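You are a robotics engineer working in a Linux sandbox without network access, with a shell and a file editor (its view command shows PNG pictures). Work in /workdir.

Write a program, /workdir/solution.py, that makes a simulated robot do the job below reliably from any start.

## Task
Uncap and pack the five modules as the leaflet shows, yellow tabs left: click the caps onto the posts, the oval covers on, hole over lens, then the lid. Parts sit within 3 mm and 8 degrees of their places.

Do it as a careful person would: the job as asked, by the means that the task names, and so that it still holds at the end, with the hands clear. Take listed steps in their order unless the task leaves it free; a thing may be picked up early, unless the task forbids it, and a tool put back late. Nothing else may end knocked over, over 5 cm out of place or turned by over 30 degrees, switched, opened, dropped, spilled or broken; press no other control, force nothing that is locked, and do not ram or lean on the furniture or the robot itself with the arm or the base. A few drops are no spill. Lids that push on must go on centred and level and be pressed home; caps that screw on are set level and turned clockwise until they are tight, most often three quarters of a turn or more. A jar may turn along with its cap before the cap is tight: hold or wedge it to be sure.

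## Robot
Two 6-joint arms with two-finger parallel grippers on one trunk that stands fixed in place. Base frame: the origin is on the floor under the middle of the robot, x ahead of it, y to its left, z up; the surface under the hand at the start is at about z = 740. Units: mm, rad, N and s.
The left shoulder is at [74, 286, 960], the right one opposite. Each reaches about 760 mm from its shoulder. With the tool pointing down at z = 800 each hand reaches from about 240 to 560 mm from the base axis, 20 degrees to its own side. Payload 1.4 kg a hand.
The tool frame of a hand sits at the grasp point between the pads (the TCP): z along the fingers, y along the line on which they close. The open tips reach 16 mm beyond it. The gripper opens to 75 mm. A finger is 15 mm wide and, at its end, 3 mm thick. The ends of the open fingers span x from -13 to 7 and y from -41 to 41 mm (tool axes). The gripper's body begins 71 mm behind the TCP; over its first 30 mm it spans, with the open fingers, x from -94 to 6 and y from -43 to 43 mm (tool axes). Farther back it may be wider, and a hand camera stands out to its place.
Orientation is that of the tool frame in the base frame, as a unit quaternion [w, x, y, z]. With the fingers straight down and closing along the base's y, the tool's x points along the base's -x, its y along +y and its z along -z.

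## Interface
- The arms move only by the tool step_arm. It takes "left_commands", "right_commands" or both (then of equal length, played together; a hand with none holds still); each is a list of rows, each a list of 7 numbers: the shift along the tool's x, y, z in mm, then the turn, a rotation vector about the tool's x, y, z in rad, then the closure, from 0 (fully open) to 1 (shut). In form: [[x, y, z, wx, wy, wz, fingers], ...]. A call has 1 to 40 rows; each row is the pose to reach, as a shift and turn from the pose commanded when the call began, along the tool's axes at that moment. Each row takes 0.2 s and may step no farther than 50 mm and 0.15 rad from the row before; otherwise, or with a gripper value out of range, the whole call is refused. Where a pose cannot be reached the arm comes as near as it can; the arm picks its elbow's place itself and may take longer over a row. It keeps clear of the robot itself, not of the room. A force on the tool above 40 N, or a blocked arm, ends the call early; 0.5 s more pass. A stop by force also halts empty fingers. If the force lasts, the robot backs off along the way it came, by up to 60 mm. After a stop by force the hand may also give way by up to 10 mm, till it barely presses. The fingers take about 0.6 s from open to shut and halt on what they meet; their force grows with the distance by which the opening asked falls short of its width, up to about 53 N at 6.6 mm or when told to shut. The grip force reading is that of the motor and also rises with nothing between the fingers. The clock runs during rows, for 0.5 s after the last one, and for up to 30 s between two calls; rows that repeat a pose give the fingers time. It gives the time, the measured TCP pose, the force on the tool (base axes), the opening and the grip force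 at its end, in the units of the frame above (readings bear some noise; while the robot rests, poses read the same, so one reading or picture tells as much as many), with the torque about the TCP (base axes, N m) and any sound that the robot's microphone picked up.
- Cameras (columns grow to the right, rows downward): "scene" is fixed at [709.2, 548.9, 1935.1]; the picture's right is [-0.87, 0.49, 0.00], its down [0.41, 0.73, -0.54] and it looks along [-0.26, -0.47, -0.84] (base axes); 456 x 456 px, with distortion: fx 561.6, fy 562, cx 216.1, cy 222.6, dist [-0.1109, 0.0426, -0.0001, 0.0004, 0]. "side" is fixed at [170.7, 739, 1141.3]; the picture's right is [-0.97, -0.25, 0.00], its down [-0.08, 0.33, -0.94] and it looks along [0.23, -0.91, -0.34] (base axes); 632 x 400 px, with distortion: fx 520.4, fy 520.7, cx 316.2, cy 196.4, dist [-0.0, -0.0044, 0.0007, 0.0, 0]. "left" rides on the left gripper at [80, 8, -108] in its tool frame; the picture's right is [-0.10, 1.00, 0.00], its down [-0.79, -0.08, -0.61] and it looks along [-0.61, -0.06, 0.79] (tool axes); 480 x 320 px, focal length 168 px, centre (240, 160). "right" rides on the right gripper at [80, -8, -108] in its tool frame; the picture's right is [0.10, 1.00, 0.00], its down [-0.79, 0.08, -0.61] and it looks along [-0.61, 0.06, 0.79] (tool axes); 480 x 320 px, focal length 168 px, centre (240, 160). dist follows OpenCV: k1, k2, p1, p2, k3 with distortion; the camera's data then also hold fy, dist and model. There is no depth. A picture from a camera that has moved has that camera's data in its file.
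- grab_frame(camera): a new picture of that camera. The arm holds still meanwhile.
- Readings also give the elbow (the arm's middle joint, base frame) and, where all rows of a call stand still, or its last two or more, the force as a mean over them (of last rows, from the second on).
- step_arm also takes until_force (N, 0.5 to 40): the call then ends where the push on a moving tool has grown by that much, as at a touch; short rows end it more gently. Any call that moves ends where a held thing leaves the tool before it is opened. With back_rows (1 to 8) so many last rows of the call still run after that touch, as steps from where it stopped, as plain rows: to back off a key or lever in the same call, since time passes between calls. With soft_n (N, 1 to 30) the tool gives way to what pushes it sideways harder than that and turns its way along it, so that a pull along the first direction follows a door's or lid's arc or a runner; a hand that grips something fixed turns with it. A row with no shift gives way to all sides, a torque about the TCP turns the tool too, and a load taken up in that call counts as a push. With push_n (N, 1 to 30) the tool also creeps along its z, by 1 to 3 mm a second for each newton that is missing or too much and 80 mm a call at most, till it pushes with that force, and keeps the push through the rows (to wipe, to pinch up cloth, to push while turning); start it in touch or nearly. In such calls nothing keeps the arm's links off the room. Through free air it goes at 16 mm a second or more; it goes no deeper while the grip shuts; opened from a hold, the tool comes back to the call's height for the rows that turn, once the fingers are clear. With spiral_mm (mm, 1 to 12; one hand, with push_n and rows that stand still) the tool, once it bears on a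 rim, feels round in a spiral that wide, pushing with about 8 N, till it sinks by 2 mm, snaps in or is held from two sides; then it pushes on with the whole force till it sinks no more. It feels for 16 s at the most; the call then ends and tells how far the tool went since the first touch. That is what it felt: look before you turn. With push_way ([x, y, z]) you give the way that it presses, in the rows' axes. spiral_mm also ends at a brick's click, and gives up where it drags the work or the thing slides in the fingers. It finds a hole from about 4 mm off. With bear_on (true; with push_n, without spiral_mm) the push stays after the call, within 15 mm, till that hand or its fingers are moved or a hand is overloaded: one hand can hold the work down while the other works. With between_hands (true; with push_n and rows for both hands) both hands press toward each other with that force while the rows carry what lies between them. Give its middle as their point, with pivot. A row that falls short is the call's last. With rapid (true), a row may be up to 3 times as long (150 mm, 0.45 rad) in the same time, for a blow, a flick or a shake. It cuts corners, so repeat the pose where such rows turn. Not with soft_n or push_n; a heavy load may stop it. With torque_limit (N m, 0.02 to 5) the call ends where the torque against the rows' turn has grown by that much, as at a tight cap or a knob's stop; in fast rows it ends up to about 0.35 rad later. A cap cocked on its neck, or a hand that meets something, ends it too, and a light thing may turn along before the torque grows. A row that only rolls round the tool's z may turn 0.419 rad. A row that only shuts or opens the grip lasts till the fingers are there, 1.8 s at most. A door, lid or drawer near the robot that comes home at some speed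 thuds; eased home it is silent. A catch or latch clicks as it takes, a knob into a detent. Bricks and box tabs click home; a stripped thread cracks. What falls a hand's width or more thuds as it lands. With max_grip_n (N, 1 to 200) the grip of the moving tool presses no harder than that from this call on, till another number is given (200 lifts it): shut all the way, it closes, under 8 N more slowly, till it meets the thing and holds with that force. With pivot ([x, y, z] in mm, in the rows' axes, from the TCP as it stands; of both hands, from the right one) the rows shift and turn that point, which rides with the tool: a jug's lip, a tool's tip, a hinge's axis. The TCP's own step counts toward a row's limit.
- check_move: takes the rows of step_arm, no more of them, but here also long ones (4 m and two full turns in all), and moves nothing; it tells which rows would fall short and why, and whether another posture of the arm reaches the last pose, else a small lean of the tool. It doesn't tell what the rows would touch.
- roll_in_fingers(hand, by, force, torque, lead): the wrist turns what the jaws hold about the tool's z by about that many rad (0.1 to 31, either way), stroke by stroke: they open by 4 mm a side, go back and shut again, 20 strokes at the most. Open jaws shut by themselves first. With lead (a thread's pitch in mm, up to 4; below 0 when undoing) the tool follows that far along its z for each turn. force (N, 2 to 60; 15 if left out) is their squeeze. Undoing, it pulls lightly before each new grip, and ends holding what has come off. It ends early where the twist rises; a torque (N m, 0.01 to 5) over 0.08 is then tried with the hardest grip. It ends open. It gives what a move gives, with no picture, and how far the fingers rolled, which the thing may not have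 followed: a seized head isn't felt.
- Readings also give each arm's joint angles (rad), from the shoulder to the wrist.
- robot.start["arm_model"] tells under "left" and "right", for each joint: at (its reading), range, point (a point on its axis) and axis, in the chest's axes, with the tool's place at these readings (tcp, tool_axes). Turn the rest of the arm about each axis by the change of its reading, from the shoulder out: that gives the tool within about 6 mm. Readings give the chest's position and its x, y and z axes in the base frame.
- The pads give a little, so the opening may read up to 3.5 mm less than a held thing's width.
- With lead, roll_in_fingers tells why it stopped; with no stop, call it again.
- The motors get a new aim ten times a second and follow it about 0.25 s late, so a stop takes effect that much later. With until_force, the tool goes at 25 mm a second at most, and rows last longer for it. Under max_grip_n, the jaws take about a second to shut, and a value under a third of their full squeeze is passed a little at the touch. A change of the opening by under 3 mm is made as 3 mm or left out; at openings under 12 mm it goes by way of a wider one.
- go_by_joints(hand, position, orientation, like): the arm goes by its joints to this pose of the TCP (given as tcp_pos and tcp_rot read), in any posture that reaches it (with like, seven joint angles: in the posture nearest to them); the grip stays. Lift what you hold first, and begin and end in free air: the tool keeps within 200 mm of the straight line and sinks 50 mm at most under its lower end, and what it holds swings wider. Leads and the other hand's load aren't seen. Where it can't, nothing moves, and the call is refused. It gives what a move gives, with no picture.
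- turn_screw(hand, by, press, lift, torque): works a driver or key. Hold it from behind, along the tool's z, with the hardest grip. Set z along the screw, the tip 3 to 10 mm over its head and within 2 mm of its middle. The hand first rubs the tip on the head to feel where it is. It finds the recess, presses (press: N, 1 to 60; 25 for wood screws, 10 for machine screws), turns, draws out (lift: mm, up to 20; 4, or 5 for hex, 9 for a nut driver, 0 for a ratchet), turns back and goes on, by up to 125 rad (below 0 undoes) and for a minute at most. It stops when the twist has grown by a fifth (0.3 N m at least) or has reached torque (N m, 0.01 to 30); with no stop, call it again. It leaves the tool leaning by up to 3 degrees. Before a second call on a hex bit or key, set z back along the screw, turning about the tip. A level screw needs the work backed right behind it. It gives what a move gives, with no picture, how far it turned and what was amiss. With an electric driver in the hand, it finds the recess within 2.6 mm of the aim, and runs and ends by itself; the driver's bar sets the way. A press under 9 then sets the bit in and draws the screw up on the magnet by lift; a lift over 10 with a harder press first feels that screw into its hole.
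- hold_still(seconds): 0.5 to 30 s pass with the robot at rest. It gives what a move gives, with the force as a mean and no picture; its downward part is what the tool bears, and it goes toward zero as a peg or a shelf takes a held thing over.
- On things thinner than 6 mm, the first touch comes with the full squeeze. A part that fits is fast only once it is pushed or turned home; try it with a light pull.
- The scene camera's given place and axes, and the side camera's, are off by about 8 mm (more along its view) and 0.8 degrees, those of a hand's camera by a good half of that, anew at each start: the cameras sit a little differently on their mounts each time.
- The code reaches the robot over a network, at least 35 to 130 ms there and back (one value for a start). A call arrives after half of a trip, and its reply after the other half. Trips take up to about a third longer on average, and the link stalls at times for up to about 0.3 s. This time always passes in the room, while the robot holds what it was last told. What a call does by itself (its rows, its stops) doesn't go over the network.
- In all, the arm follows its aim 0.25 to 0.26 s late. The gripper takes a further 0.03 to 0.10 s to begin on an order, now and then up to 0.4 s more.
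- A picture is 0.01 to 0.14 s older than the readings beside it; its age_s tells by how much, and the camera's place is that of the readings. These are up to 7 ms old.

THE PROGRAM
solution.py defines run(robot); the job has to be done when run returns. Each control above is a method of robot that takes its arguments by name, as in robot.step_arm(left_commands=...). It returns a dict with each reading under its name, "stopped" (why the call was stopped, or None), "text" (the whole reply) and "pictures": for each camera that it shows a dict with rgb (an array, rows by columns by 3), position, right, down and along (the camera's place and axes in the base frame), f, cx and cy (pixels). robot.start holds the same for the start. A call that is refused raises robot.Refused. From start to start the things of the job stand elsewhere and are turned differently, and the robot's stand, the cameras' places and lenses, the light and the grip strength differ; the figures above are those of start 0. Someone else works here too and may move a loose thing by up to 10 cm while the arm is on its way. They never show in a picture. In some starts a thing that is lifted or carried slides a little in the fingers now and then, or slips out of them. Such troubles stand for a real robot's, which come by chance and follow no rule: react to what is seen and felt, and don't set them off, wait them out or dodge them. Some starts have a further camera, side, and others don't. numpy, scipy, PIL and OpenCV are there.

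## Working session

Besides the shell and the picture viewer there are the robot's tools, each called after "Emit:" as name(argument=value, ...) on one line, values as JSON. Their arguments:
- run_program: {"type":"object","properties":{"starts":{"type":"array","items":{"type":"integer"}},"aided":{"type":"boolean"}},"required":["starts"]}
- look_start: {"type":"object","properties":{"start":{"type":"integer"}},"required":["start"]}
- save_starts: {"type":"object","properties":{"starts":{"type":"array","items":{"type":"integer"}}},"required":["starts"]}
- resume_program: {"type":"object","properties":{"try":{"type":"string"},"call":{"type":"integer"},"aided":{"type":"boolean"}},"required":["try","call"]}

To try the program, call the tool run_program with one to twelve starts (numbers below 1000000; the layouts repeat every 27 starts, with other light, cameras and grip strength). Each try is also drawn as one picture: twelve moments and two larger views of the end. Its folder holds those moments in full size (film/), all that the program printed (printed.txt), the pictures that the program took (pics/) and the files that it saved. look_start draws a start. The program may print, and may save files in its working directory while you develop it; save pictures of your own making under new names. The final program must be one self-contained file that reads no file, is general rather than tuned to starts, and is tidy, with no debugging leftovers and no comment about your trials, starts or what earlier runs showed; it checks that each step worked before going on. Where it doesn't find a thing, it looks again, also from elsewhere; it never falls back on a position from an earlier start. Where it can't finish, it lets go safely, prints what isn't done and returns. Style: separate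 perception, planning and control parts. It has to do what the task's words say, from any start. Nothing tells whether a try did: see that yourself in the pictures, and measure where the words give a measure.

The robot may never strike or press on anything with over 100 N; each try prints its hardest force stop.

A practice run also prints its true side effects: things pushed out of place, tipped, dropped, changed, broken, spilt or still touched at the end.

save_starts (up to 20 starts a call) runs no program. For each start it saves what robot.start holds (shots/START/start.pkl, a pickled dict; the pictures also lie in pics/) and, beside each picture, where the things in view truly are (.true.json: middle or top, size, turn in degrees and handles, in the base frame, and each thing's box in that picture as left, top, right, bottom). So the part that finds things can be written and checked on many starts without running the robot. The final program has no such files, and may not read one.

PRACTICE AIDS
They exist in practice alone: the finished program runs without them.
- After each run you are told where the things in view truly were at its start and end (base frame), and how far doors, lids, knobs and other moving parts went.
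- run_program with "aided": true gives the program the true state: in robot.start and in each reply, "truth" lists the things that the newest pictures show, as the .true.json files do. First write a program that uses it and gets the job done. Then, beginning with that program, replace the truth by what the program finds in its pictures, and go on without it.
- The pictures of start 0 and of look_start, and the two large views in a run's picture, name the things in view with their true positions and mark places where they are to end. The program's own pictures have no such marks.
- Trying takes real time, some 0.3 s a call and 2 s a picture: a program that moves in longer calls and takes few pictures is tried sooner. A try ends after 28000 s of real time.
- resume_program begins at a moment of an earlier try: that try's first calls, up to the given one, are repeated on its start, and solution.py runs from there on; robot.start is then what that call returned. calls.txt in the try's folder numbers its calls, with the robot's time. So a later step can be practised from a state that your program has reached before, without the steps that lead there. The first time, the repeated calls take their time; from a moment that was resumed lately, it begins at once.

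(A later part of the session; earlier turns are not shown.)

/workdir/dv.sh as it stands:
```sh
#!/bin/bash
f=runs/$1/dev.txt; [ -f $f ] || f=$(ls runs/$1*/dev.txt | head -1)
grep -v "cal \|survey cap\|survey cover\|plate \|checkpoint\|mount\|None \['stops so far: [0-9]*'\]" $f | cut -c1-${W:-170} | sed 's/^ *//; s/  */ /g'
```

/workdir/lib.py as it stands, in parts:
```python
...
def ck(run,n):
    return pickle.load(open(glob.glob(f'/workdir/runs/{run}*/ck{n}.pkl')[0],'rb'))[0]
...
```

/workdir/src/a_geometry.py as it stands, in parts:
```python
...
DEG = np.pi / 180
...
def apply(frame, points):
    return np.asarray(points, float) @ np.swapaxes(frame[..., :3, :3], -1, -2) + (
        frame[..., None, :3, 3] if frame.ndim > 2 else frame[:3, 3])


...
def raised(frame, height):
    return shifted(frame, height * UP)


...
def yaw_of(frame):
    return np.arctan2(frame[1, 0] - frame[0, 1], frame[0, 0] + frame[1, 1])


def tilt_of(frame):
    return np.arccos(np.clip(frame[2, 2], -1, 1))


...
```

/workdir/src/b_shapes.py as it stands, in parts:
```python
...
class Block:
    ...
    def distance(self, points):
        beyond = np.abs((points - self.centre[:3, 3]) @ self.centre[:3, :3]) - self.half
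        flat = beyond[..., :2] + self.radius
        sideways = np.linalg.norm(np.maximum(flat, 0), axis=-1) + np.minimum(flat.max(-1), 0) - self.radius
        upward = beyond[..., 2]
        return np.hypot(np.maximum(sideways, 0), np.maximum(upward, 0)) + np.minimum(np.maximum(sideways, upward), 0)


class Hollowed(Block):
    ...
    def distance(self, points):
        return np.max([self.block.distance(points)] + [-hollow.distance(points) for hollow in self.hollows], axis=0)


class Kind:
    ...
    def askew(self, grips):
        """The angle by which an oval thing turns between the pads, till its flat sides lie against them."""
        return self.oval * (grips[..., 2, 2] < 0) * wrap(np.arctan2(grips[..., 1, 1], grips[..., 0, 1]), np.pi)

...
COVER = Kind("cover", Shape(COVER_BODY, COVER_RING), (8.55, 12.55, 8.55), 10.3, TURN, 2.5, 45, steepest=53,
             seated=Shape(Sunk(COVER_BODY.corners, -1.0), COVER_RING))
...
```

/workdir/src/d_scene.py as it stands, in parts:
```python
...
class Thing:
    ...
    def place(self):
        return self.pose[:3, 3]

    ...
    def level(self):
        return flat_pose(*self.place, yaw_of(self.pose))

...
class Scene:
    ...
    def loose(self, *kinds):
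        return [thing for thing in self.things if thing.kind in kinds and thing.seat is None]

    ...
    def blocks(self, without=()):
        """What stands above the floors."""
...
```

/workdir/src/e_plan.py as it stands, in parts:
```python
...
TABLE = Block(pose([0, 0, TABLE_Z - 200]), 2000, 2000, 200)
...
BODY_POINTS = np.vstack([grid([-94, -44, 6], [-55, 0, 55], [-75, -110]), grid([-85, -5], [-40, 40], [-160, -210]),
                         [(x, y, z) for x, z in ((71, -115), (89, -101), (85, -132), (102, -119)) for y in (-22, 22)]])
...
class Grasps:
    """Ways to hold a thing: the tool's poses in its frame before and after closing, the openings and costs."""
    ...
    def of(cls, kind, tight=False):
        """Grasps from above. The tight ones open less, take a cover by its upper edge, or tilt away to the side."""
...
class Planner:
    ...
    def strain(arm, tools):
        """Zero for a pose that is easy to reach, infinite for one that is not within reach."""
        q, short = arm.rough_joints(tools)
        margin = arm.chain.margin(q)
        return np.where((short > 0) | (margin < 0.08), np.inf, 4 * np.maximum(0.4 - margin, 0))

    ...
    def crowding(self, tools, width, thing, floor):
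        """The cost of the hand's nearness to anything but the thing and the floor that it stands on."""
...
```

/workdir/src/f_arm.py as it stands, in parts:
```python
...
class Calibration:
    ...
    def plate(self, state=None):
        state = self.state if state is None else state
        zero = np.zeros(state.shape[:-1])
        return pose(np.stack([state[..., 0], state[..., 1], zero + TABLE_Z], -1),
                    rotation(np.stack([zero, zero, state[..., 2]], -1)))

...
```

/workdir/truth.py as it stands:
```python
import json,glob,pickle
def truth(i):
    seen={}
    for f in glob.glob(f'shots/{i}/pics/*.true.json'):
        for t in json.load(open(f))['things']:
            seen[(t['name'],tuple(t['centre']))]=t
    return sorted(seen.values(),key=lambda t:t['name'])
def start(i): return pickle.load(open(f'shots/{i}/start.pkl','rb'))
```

```bash
cd /workdir; W=200 ./dv.sh 043_start2 | cut -c1-200 | head -70; W=200 ./dv.sh 043_start1 | tail -42 | cut -c1-170
```

```text
long blister 0.42
long lid 0.54
found capped module [0.26 0.24 0.25 0.22 0.29] of 52
found cover [0.56 0.59 0.53 0.31 0.59] of 52
59 survey blister [ 354. -274. 740.] yaw 90 err [1. 0. 0.] yaw 0.0 
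59 survey lid [ 268. -280. 740.] yaw 104 
plan cover right cost 3.5 final False lean 8 askew 0 open 20.1 None
61 recognise cover [ 353. -339.6 739.9] yaw 58 err [ 1. 0.4 -2. ] yaw 4.5 front 1.30
63 sight cover [ 353.1 -338.1 742.2] yaw 56 err [1.1 1.9 0.3] yaw 3.4 front 1.69
65 sight cover [ 353. -337.8 742.2] yaw 56 err [1. 2.2 0.3] yaw 2.8 front 2.14
settled [ 0.19 -0.3 -0.3 ]
closed 16.8 expected 17.1
in hand 1 [-0.11 -0.02 -0.42] [-0.26 -0.04 -0.13] askew 0.1
70 held cover [ 351.5 -337.6 763.4] yaw 56 err [0.4 2.4 0.5] yaw 1.6 front 2.14
77 recognise cover [ 413.9 -280.4 742.2] yaw 98 err [-1.1 1.6 2.4] yaw -0.6 front 3.54
plan blister right cost 0.0 final True lean 8 askew -0 open 55.9 [394.25 -20.58 750. ]
79 recognise blister [ 353.6 -271.8 740.4] yaw 90 err [0.6 2.1 0.4] yaw 0.2 
81 sight blister [ 352.9 -272.2 740.7] yaw 90 err [-0.1 1.7 0.7] yaw 0.1 
83 sight blister [ 353.2 -272.4 741. ] yaw 90 err [0.2 1.5 1. ] yaw 0.1 
settled [-0.21 -0.17 -0.48]
closed 43.7 expected 45.0
in hand 1 [ 0.27 -0.05 0.14] [-0.15 -0.09 -0.42] askew -0.0
88 held blister [ 351.9 -272.8 762.6] yaw 90 err [-1.1 1.1 0.6] yaw 0.2 
deliver blister 0 cost 0.0 True
# 89 step_arm stopped in row 14 (right hand): the held thing left the tool; the commanded pose is now the measured one ['stopped in row 14 (right hand): the held thing left the tool; the commanded 
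TROUBLE the right hand did not get through: stopped in row 14 (right hand): the held thing left the tool; the commanded pose is now the measured one
TROUBLE the blister slipped out of the fingers
long blister 0.17
116 survey lid [ 266.8 -280.6 740.4] yaw 104 
116 survey blister [ 278. -488. 740.] yaw 0 err [-136. -442. -13.] yaw 87.0 
plan blister right cost 0.4 final True lean 0 askew -0 open 55.9 [394.25 -20.58 750. ]
TROUBLE the blister is not where it was
long blister 0.19
148 survey lid [ 267.1 -277.6 738.8] yaw 104 
148 survey blister [ 278. -488. 740.] yaw 0 err [-136. -442. -13.] yaw 87.0 
plan blister right cost 0.4 final True lean 0 askew -0 open 55.9 [394.25 -20.58 750. ]
TROUBLE the blister is not where it was
long blister 0.17
180 survey lid [ 267.8 -279.4 739. ] yaw 104 
180 survey blister [ 280. -486. 740.] yaw 0 err [-134. -440. -13.] yaw 87.0 
plan blister right cost 0.4 final True lean 0 askew -0 open 55.9 [394.25 -20.58 750. ]
TROUBLE the blister is not where it was
long blister 0.19
212 survey lid [ 266.6 -278.3 738.5] yaw 104 
212 survey blister [ 208. -418. 740.] yaw 90 err [-206. -372. -13.] yaw -3.0 
TROUBLE no hand can get at the blister
TROUBLE no hand can get at the blister
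TROUBLE no hand can get at the blister
TROUBLE no hand can get at the blister
TROUBLE no hand can get at the blister
TROUBLE no hand can get at the blister
TROUBLE no hand can get at the blister
1212 recognise cover [318.2 -38.8 744. ] yaw -95 err [0.2 0.2 4.2] yaw -0.4 front 0.46
plan cover right cost 0.5 final True lean 0 askew 0 open 29.1 [ 394.74 -120.78 763. ]
1216 recognise cover [319.5 -39.9 742. ] yaw -94 err [ 1.4 -0.9 2.1] yaw 0.8 front 1.37
1218 sight cover [318.2 -39.2 742.3] yaw -94 err [ 0.1 -0.2 2.4] yaw 0.6 front 1.99
1220 sight cover [318.2 -38.4 742.4] yaw -95 err [0.2 0.6 2.5] yaw 0.4 front 2.66
settled [ 0.59 0.11 -0.16]
closed 16.8 expected 17.2
in hand 1 [-0.35 0.05 -0.82] [ 0.29 -0.16 0.11] askew -0.9
1225 held cover [317.7 -39.3 765.2] yaw -95 err [-0.3 -0.3 2.3] yaw 0.3 front 2.66
deliver cover 2 cost 0.8 True
in hand 1 [-0. -0.01 0.09] [-0.16 -0.02 0.03] askew -0.9
1227 held cover [ 333.3 -120.7 747.6] yaw -91 err [0.4 1.3 1.7] yaw 0.4 front 2.66
foot [ 0.86 0.09 -1.36] tips 3.0 [ 0.7 -1. 10.7]
1232 inspect True 751.0 module [ 395.1 -119.9 751. ] yaw -86 err [1.1 0.1 0. ] yaw 5.7 front 1.00
in hand 1 [ 0.03 0.03 -0.32] [ 0.35 -0.03 -0.01] askew -0.9
1234 held cover [ 395.7 -120.7 785. ] yaw -86 err [1.5 0.4 0.1] yaw -0.1 front 2.66
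in hand 1 [ 0. -0. -0.07] [ 0.29 -0.02 0. ] askew -0.9
1236 held cover [ 397.3 -119.8 778.8] yaw -86 err [ 1.1 0.3 -0.1] yaw -0.2 front 2.66
in hand 1 [-0.01 0. 0.02] [ 0.13 -0.01 -0.04] askew -0.9
1238 held cover [ 398. -118.6 776.4] yaw -86 err [ 0.8 0.5 -0.5] yaw -0.1 front 2.66
in hand 1 [-0. -0. -0.03] [ 0.13 -0.01 -0.03] askew -0.8
1243 held cover [ 398.2 -117.7 776.8] yaw -86 err [ 1. 0.4 -0.1] yaw 0.0 front 2.66
in hand 1 [-0.03 0.02 0.05] [ 0.06 -0.02 -0.04] askew -0.8
1245 held cover [ 393.5 -119.6 767.6] yaw -86 err [ 1.4 -0.4 0.6] yaw -0.1 front 2.66
DIP cover [0. 0.] calls 12 [ 0.2 -2.2 -3.6 -10.1 -0.9 0.2] -1.4 true [ 0 1 11] yaw -86 -87 tilt 11 1 mod [ 393 -120 761]
push 9 [3.7 2.2 7.5] [ 393.93 -120.96 781.23] 16.8
push 15 [ 3.7 1.1 12.1] [ 393.45 -121.22 779.46] 16.8
# 1249 step_arm None ['heard: snap']
push 21 [ 3.3 0.6 15.9] [ 393.35 -120.99 778.37] 16.8
in hand 1 [-0.01 -0.02 0.07] [ 0.03 -0.01 -0.01] askew -0.8
1251 held cover [ 394.9 -120.6 760.9] yaw -90 err [ 1.8 0.4 -1. ] yaw 0.6 front 2.66
DOWN cover [-0.2 0.1 -2.1 0.9 0.1 -0.1] -1.9 1
TROUBLE no cover is in sight
found cover [0.25] of 39
1278 survey lid [ 264.2 -328.2 741.4] yaw 97 
TROUBLE no hand can get at the cover
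TROUBLE no hand can get at the cover
TROUBLE no hand can get at the cover
TROUBLE no hand can get at the cover
TROUBLE no hand can get at the cover
TROUBLE no hand can get at the cover
TROUBLE no hand can get at the cover
```

View /workdir/runs/043_start2/film.png

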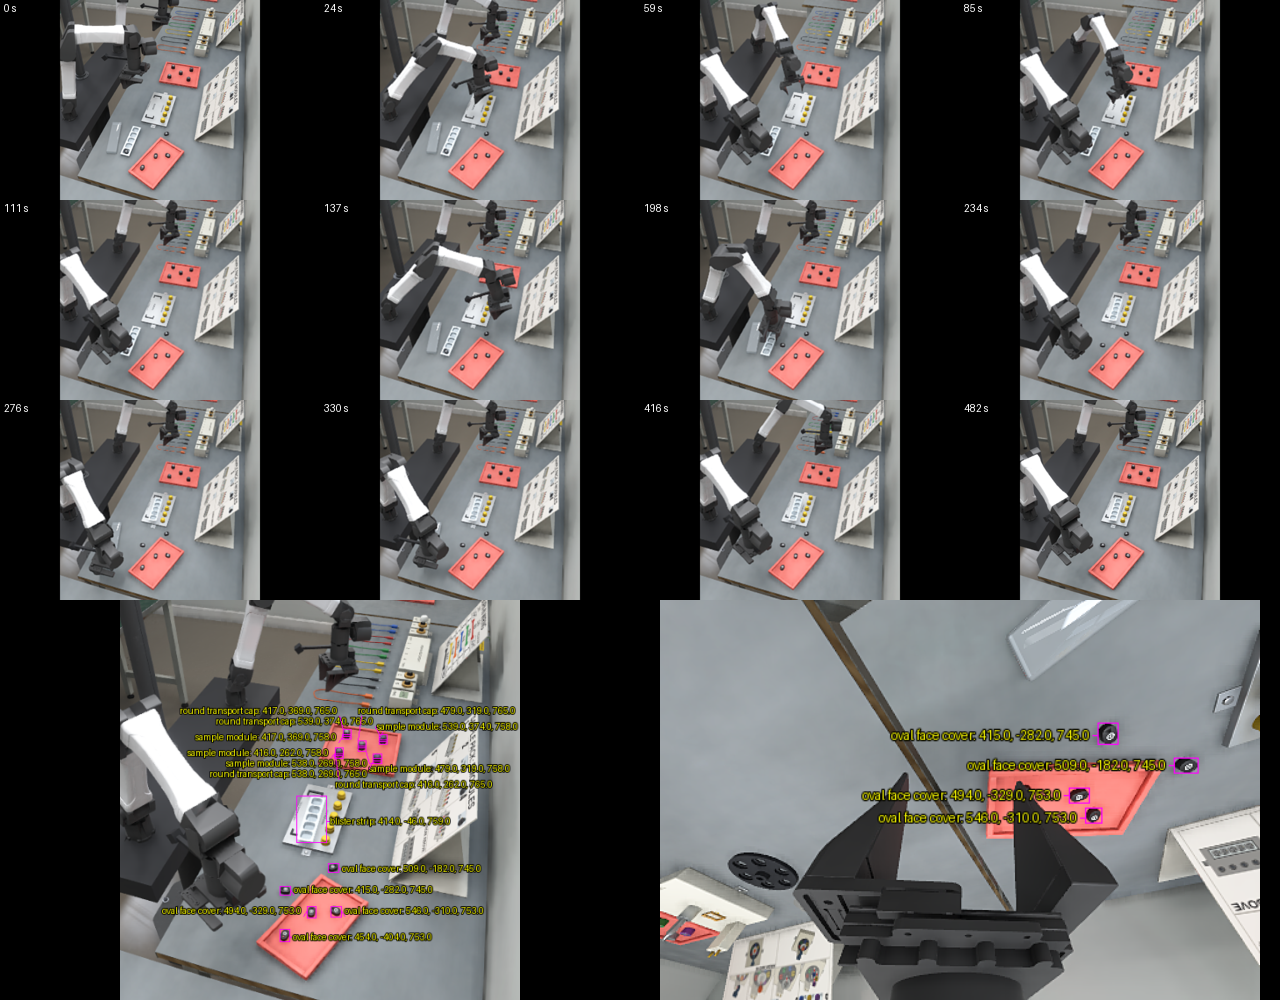

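```bash
cd /workdir; grep "survey\|found" runs/043_start1/dev.txt | cut -c1-150; grep -c . runs/043_start1/dev.txt; for d in runs/03[5-9]* runs/04*; do [ -f $d/dev.txt ] && grep -H "held thing left\|slipped\|has shifted\|thud\|is not where" $d/dev.txt | cut -c1-140 ; done | sed 's/runs\///; s/\/dev.txt//; s/  */ /g' | uniq | head -50
```

```text
   found capped module [0.27 0.27 0.33 0.28 0.27] of 54
   found cover [0.59 0.33 0.56 0.6 ] of 54
    58 survey blister [ 354. -410.  740.] yaw 89 err [-1. -1.  0.] yaw 0.5 
    58 survey lid [ 264. -330.  740.] yaw 98  
    58 survey capped module [276.5  97.6 748.4] yaw -2 err [1.5 0.6 0.4] yaw 0.0 
    58 survey capped module [275.6 205.5 747.9] yaw -0 err [ 1.6  1.5 -0.1] yaw -0.0 
    58 survey capped module [397.6 211.  748.2] yaw 2 err [ 1.6 -0.   0.2] yaw -0.0 
    58 survey capped module [399.4 106.  748.3] yaw -1 err [ 2.4 -0.   0.3] yaw 0.0 
    58 survey capped module [338.9 156.2 748.1] yaw 0 err [1.9 1.2 0.1] yaw -0.0 
    58 survey cover [ 447.5 -337.9  748.1] yaw 118 err [-1.5 -0.9  0.2] yaw -1.3 front 0.43
    58 survey cover [ 496.4 -381.7  748. ] yaw 166 err [ 0.4 -1.7  0.1] yaw 1.2 front 0.38
    58 survey cover [ 428.5 -405.1  748. ] yaw 0 err [-1.5 -1.1  0.1] yaw 1.1 front 0.47
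    58 survey cover [ 469.7 -271.7  740.7] yaw -64 err [-0.3 -2.7  0.9] yaw -178.2 front 0.51
   found cover [0.25] of 39
    1278 survey lid [ 264.2 -328.2  741.4] yaw 97  
    1278 survey cover [ 686.1 -408.1  740.1] yaw 47 err [-5.9  1.9  0.3] yaw 2.3 front 0.10
971
036_start2:TROUBLE the lid is not where it was
036_start24:TROUBLE the lid is not where it was
038_start5:TROUBLE the module is not where it was
038_start5:TROUBLE the cover is not where it was
041_start3:TROUBLE the capped module is not where it was
041_start3:TROUBLE the module has shifted in the fingers
041_start4:TROUBLE the module has shifted in the fingers
041_start4:TROUBLE the module is not where it was
041_start4:TROUBLE the module has shifted in the fingers
041_start4:TROUBLE the module is not where it was
041_start6:TROUBLE the module has shifted in the fingers
041_start6:TROUBLE the module is not where it was
042_start3:TROUBLE the module is not where it was
042_start3:TROUBLE the cover has shifted in the fingers
042_start6: # 680 step_arm stopped in row 1 (left hand): the held thing left the tool; the commanded pose is now the measured
042_start6:TROUBLE the module is not where it was
042_start6: # 1260 step_arm stopped in row 6 (right hand): the held thing left the tool; the commanded pose is now the measur
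042_start6:TROUBLE the right hand was stopped: stopped in row 6 (right hand): the held thing left the tool; the commanded pose 
042_start6:TROUBLE the cover slipped out of the fingers
042_start6: # 2123 step_arm stopped in row 6 (right hand): the held thing left the tool; the commanded pose is now the measur
042_start6:TROUBLE the right hand was stopped: stopped in row 6 (right hand): the held thing left the tool; the commanded pose 
042_start6:TROUBLE the cover slipped out of the fingers
043_start2: # 89 step_arm stopped in row 14 (right hand): the held thing left the tool; the commanded pose is now the measure
043_start2:TROUBLE the right hand did not get through: stopped in row 14 (right hand): the held thing left the tool; the comman
043_start2:TROUBLE the blister slipped out of the fingers
043_start2:TROUBLE the blister is not where it was
043_start8:TROUBLE the cover has shifted in the fingers
```

```bash
cd /workdir; cat src/b_shapes.py | sed -n '150,309p'
```

```text
            found.append(edges)
        return [np.concatenate(values) for values in zip(*found)]


class Placed:
    """A shape at a pose within another frame."""

    def __init__(self, shape, frame):
        self.shape, self.frame = shape, frame
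        self.corners = apply(frame, shape.corners)

    def edges(self, eye):
        points, tangents, channel, polarity = self.shape.edges(apply(inverse(self.frame), eye))
        return apply(self.frame, points), tangents @ self.frame[:3, :3].T, channel, polarity


class Fingers(Part):
    """The outline of both fingers in the tool frame, as the hand's own camera sees it."""

    OUTER = np.column_stack([np.full(11, 6.0),
                             [1.99, 3.64, 5.01, 6.43, 7.54, 9.93, 12.47, 14.97, 17.06, 19.15, 20.83],
                             [16.6, 10.1, 2.1, -5.9, -11.9, -17.9, -23.9, -29.9, -34.9, -39.9, -43.9]])
    INNER = np.array([(2.12, -0.39, 16.1), (-9.08, -0.12, 10.1), (-17.67, 0.23, 2.1), (-24.58, 0.59, -5.9),
                      (-32.8, 1.04, -15.9), (-40.98, 1.49, -25.9)])
    TIP = np.array([5.0, 1.2, 16.2])

    def __init__(self, width):
        self.width = width

    def outline(self, eye):
        points, tangents = [], []
        for side in (-1, 1):
            for line, sense in ((self.OUTER, -side), (self.INNER, side)):
                line = (line + [0, self.width / 2, 0]) * [1, side, 1]
                for a, b in zip(line[:-1], line[1:]):
                    points += [a + (b - a) * (k + 0.5) / 4 for k in range(4)]
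                    tangents += [sense * (b - a) / np.linalg.norm(b - a)] * 4
            points.append((self.TIP + [0, self.width / 2, 0]) * [1, side, 1])
            tangents.append([0.0, -1.0, 0.0])
        return np.array(points), np.array(tangents)


def gripper_hulls(width):
    """Convex pieces of the gripper, in the tool frame, for a given opening."""
    tip = [(6.6, 0, 16), (6.6, 2, 16), (-7, 0, 16), (-7, 2, 16)]
    middle = [(6.6, 0, -13), (6.6, 7.2, -13), (-28, 0, -13), (-28, 4, -13)]
    root = [(6.6, 0, -70), (6.6, 23, -70), (6.6, 22, -48), (-94, 0, -66), (-94, 12, -70), (-52, 0, -45)]
    hulls = [(np.array(piece, float) + [0, width / 2, 0]) * [1, side, 1]
             for side in (-1, 1) for piece in (tip + middle, middle + root)]
    half = max(45.0, width / 2 + 23)
    return hulls + [box_corners((-94, -half, -100), (6.6, half, -63))]


class Block:
    """An upright box with round corners, as an obstacle."""

    def __init__(self, frame, half_x, half_y, height, radius=0.0):
        self.centre = frame @ pose([0, 0, height / 2])
        self.half, self.radius = np.array([half_x, half_y, height / 2]), radius

    def distance(self, points):
        beyond = np.abs((points - self.centre[:3, 3]) @ self.centre[:3, :3]) - self.half
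        flat = beyond[..., :2] + self.radius
        sideways = np.linalg.norm(np.maximum(flat, 0), axis=-1) + np.minimum(flat.max(-1), 0) - self.radius
        upward = beyond[..., 2]
        return np.hypot(np.maximum(sideways, 0), np.maximum(upward, 0)) + np.minimum(np.maximum(sideways, upward), 0)


class Hollowed(Block):
    """A block with others cut out of it."""

    def __init__(self, block, hollows):
        self.block, self.hollows = block, hollows

    def distance(self, points):
        return np.max([self.block.distance(points)] + [-hollow.distance(points) for hollow in self.hollows], axis=0)


class Kind:
    """A sort of thing: how it looks, how big it is, and where and how hard it is gripped."""

    def __init__(self, name, shape, size, height, period, low, squeeze, waist=None, steepest=46, seated=None):
        self.name, self.shape, self.height = name, shape, height
        self.seated = seated or shape   # how it looks in its seat
        self.size = size                # half length, half width and corner radius of its footprint
        self.waist = waist or size      # the same where the pads take it
        self.period = period            # the turn after which it looks the same, 0 if it is round
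        self.low = low                  # the height of the finger tips' lowest corner
        self.squeeze = squeeze
        self.steepest = steepest * DEG  # how far the fingers may lean
        self.long = size[0] > 50
        self.oval = self.waist[0] < self.waist[1]

    def width(self, grips):
        """Its width between the pads, for poses of the tool in its frame."""
        above, below = (2 * (np.abs(grips[..., :2, 1]) @ [half_x - radius, half_y - radius] + radius)
                        for half_x, half_y, radius in (self.waist, self.size))
        return np.where(grips[..., 2, 2] < 0, above, below)

    def askew(self, grips):
        """The angle by which an oval thing turns between the pads, till its flat sides lie against them."""
        return self.oval * (grips[..., 2, 2] < 0) * wrap(np.arctan2(grips[..., 1, 1], grips[..., 0, 1]), np.pi)

    def squared(self, grips):
        """The grips as they will be once the thing has settled between the pads."""
        if self.long:
            turn = np.cross(grips[..., :3, 1] * np.sign(grips[..., 1:2, 1]), [0, 1, 0])
            return pose(grips[..., :3, 3], rotation(turn) @ grips[..., :3, :3])
        return pose(axes=rotation(-self.askew(grips)[..., None] * UP)) @ grips


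TABLE_Z = 740.0
TURN = 2 * np.pi
HALF_TURN = flat_pose(0, 0, 0, np.pi)
COVER_FLIP = pose([0, 0, 10.3], rotation([0, np.pi, 0]))

PLATE_TOP, POST_PITCH, POCKET_PITCH, POCKET_HALF = 10.0, 45.0, 33.6, 14.8
NEST = flat_pose(-75.0, 0, PLATE_TOP, np.pi / 2)
POSTS = [pose([0, POST_PITCH * k, PLATE_TOP]) for k in range(-2, 3)]
POST_HEIGHT, CAP_ON_POST, CAP_ON_MODULE = 17.9, 11.7, 11.0
POCKET_FLOOR, COVER_ON_MODULE, LID_ON_BLISTER = 1.0, 12.0, 5.5
BRACKET_CORNERS = np.array([(-22.5, 71), (-17.62, 71), (-17.62, 85.02), (17.62, 85.02),
                            (17.62, 71), (22.5, 71), (22.5, 89.9), (-22.5, 89.9)])
BRACKETS = Shape(*[Rim(polygon(side * BRACKET_CORNERS + NEST[:2, 3], 5.0), PLATE_TOP, PLATE_TOP + 5, GREY, DARK)
                   for side in (-1, 1)])
PLATE_RIM = Rim(rounded_box(67.64, 118.62, 0, 12.0, (-41.25, 0)), 0, PLATE_TOP, GREY, BRIGHT, far_side=True)
POST = Solid(stack(circle(12.62, 1.6), [(4.1, 17.85), (1.88, 15.6), (0, 9.1), (0, 0)]), 30, BLUE)
BARE_PLATE = Shape(PLATE_RIM, BRACKETS, *[Placed(POST, frame) for frame in POSTS])

CAP_BODY = stack(circle(12.29, 1.6), [(2.54, 10.6), (0.23, 6.4), (0, 5.0), (0, 0)])
CAP_DISC = Mark(circle(6.79, 2.0), 10.6, GREY, BRIGHT)
MODULE_BASE = stack(circle(12.5, 1.6), [(1.1, 10.5), (0, 7.8), (0, 0)])
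MODULE_HEAD = Solid(stack(rounded_box(6.66, 10.3, 6.66, 1.6), [(0, 19.75), (0, 9)]))
CONTACTS = Mark(rounded_box(5.65, 3.08, 0, 1.4), 0, GOLD, BRIGHT, facing=-1)
TAB = np.array([-12.3, -4.4, 8.5])
COVER_BODY = Solid(stack(rounded_box(8.55, 12.55, 8.55, 1.6), [(1.0, 10.3), (0, 8.8), (0, 0)]))
COVER_RING = Mark(circle(4.41, 1.4, (0, -1.45)), 10.3, GREY, BRIGHT)
FLANGE = Mark(rounded_box(89.3, 21.95, 0, 6.0), 12, GREY, BRIGHT)
POCKETS = [flat_pose(POCKET_PITCH * k, 0, POCKET_FLOOR, np.pi) for k in range(-2, 3)]
POCKET_RIMS = [Mark(rounded_box(POCKET_HALF, POCKET_HALF, 8.2, 4.0, frame[:2, 3]), 12, GREY, DARK) for frame in POCKETS]

ROUND = (12.4, 12.4, 12.4)
CAP = Kind("cap", Shape(Solid(CAP_BODY), CAP_DISC), ROUND, 10.6, 0, 1.0, 35, steepest=31)
CAPPED = Kind("capped module",
              Shape(Solid([CAP_BODY[0] + CAP_ON_MODULE * UP, CAP_BODY[1] + CAP_ON_MODULE * UP, MODULE_BASE[-1]]),
                    Placed(CAP_DISC, pose(CAP_ON_MODULE * UP))), ROUND, 21.6, 0, 11.5, 35, steepest=31)
MODULE = Kind("module", Shape(Solid(MODULE_BASE), MODULE_HEAD), ROUND, 19.75, TURN, 12.0, 20, waist=(7.0, 10.6, 7.0),
              seated=Sunk(MODULE_HEAD.corners, 11.0))
COVER = Kind("cover", Shape(COVER_BODY, COVER_RING), (8.55, 12.55, 8.55), 10.3, TURN, 2.5, 45, steepest=53,
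             seated=Shape(Sunk(COVER_BODY.corners, -1.0), COVER_RING))
OVERTURNED_COVER = Kind("overturned cover", Placed(COVER.shape, COVER_FLIP), COVER.size, 10.3, np.pi, 4.0, 30)
BLISTER = Kind("blister", Shape(FLANGE, *POCKET_RIMS), (89.3, 21.95, 0.0), 12.0, np.pi, 5.5, 15, steepest=36)
LID = Kind("lid", Mark(rounded_box(91.5, 24.0, 0, 4.0), 19.2, GREY, BRIGHT), (92.0, 24.4, 0.0), 19.2, np.pi, 4.0, 20,
           steepest=36, seated=Mark(rounded_box(91.5, 24.0, 0, 4.0), 19.2, GREY, EITHER))
LID_OVER_TRAY = Solid(stack(rounded_box(92.0, 24.5, 2.0, 1.5), [(1.9, 19.2), (0.6, 18.6), (0, 17.2), (0, 0)]), 160, RED)

TRAY_SIZES, TRAY_RIM, TRAY_FLOOR, TRAY_HEIGHT = [(119.5, 109.5), (119.5, 69.5)], 10.5, 8.0, 13.0
LEAFLET_HALF, LEAFLET_SLANT = 211.5, 303.0
LEAFLET_FACE = pose(axes=rotation([0, -60 * DEG, 0])) @ pose([LEAFLET_SLANT / 2, 0, 0])
LEAFLET = Placed(Mark(rounded_box(LEAFLET_SLANT / 2, LEAFLET_HALF, 0, 18.0), 0, GREY, BRIGHT), LEAFLET_FACE)
```

```bash
cd /workdir; cat > q4.py <<'E'
from lib import *
job=ck('043_start1',1278); sc=job.scene; P=job.planner
print('leaflet',None if sc.leaflet is None else (sc.leaflet[:3,3],yaw_of(sc.leaflet)/DEG),'plate',sc.plate[:3,3],[(f[:3,3],yaw_of(f)/DEG,h) for f,h in sc.trays])
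t=sc.loose(COVER)[0]; arm=job.right
for tight in (False,True):
    g=Grasps.of(COVER,tight); tools=t.level@g.grips
    s0=P.strain(arm,tools); s1=P.strain(arm,raised(tools,45)); ok=np.isfinite(s0)&np.isfinite(s1)
    print(tight,len(s0),np.isfinite(s0).sum(),ok.sum())
    c=P.crowding(tools[ok],g.openings[ok],t,t.place[2]); print(np.isfinite(c).sum())
    gaps=P.gaps(tools[ok],g.openings[ok],sc.blocks([t])); print(gaps.min(0)[:10],gaps.argmin(0)[:10],len(gaps))
    body=apply(tools[ok],BODY_POINTS); H=np.array([b.distance(body).min(-1) for b in sc.blocks([t])+[TABLE]]); print(H.min(0)[:20],H.argmin(0)[:20])
    print((180-np.array([tilt_of(x) for x in tools[ok]])/DEG)[:20], COVER.askew(g.grips[ok])[:20]/DEG)
E
python q4.py
```

```text
leaflet (array([ 571.79, -138.87,  740.  ]), np.float64(0.8481477465426007)) plate [ 470.05 -120.53  740.  ] [(array([337.05, 152.95, 740.  ]), np.float64(3.0), (119.5, 109.5)), (array([ 472., -406.,  740.]), np.float64(88.50000000000001), (119.5, 69.5))]
False 256 30 28
0
[-8.12 -8.12 -6.46 -6.46 -5.54 -5.54 -5.44 -5.44 -8.18 -8.18] [33 33 33 33 33 33 33 33 33 33] 35
[-8.12 -8.12 -6.46 -6.46 -5.54 -5.54 -5.44 -5.44 -8.18 -8.18 -4.01 -4.01 -7.23 -7.23 -8.53 -8.53 -3.68 -3.68 -4.09 -4.09] [33 33 33 33 33 33 33 33 33 33 33 33 33 33 33 33 33 33 33 33]
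[45.  45.  52.5 52.5 37.5 37.5 45.  45.  52.5 52.5 37.5 37.5 45.  45.  52.5 52.5 37.5 37.5 45.  45. ] [-15. -15. -15. -15.   0.   0.   0.   0.   0.   0.  15.  15.  15.  15.  15.  15.  30.  30.  30.  30.]
True 512 60 56
0
[-8.12 -8.94 -8.12 -8.94 -6.46 -7.67 -6.46 -7.67 -5.54 -3.79] [33 33 33 33 33 33 33 33 33 33] 35
[-8.12 -8.94 -8.12 -8.94 -6.46 -7.67 -6.46 -7.67 -5.54 -3.79 -5.54 -3.79 -5.44 -7.19 -5.44 -7.19 -8.18 -8.07 -8.18 -8.07] [33 33 33 33 33 33 33 33 33 33 33 33 33 33 33 33 33 33 33 33]
[45.  45.  45.  45.  52.5 52.5 52.5 52.5 37.5 37.5 37.5 37.5 45.  45.  45.  45.  52.5 52.5 52.5 52.5] [-15. -15. -15. -15. -15. -15. -15. -15.   0.   0.   0.   0.   0.   0.   0.   0.   0.   0.   0.   0.]
```

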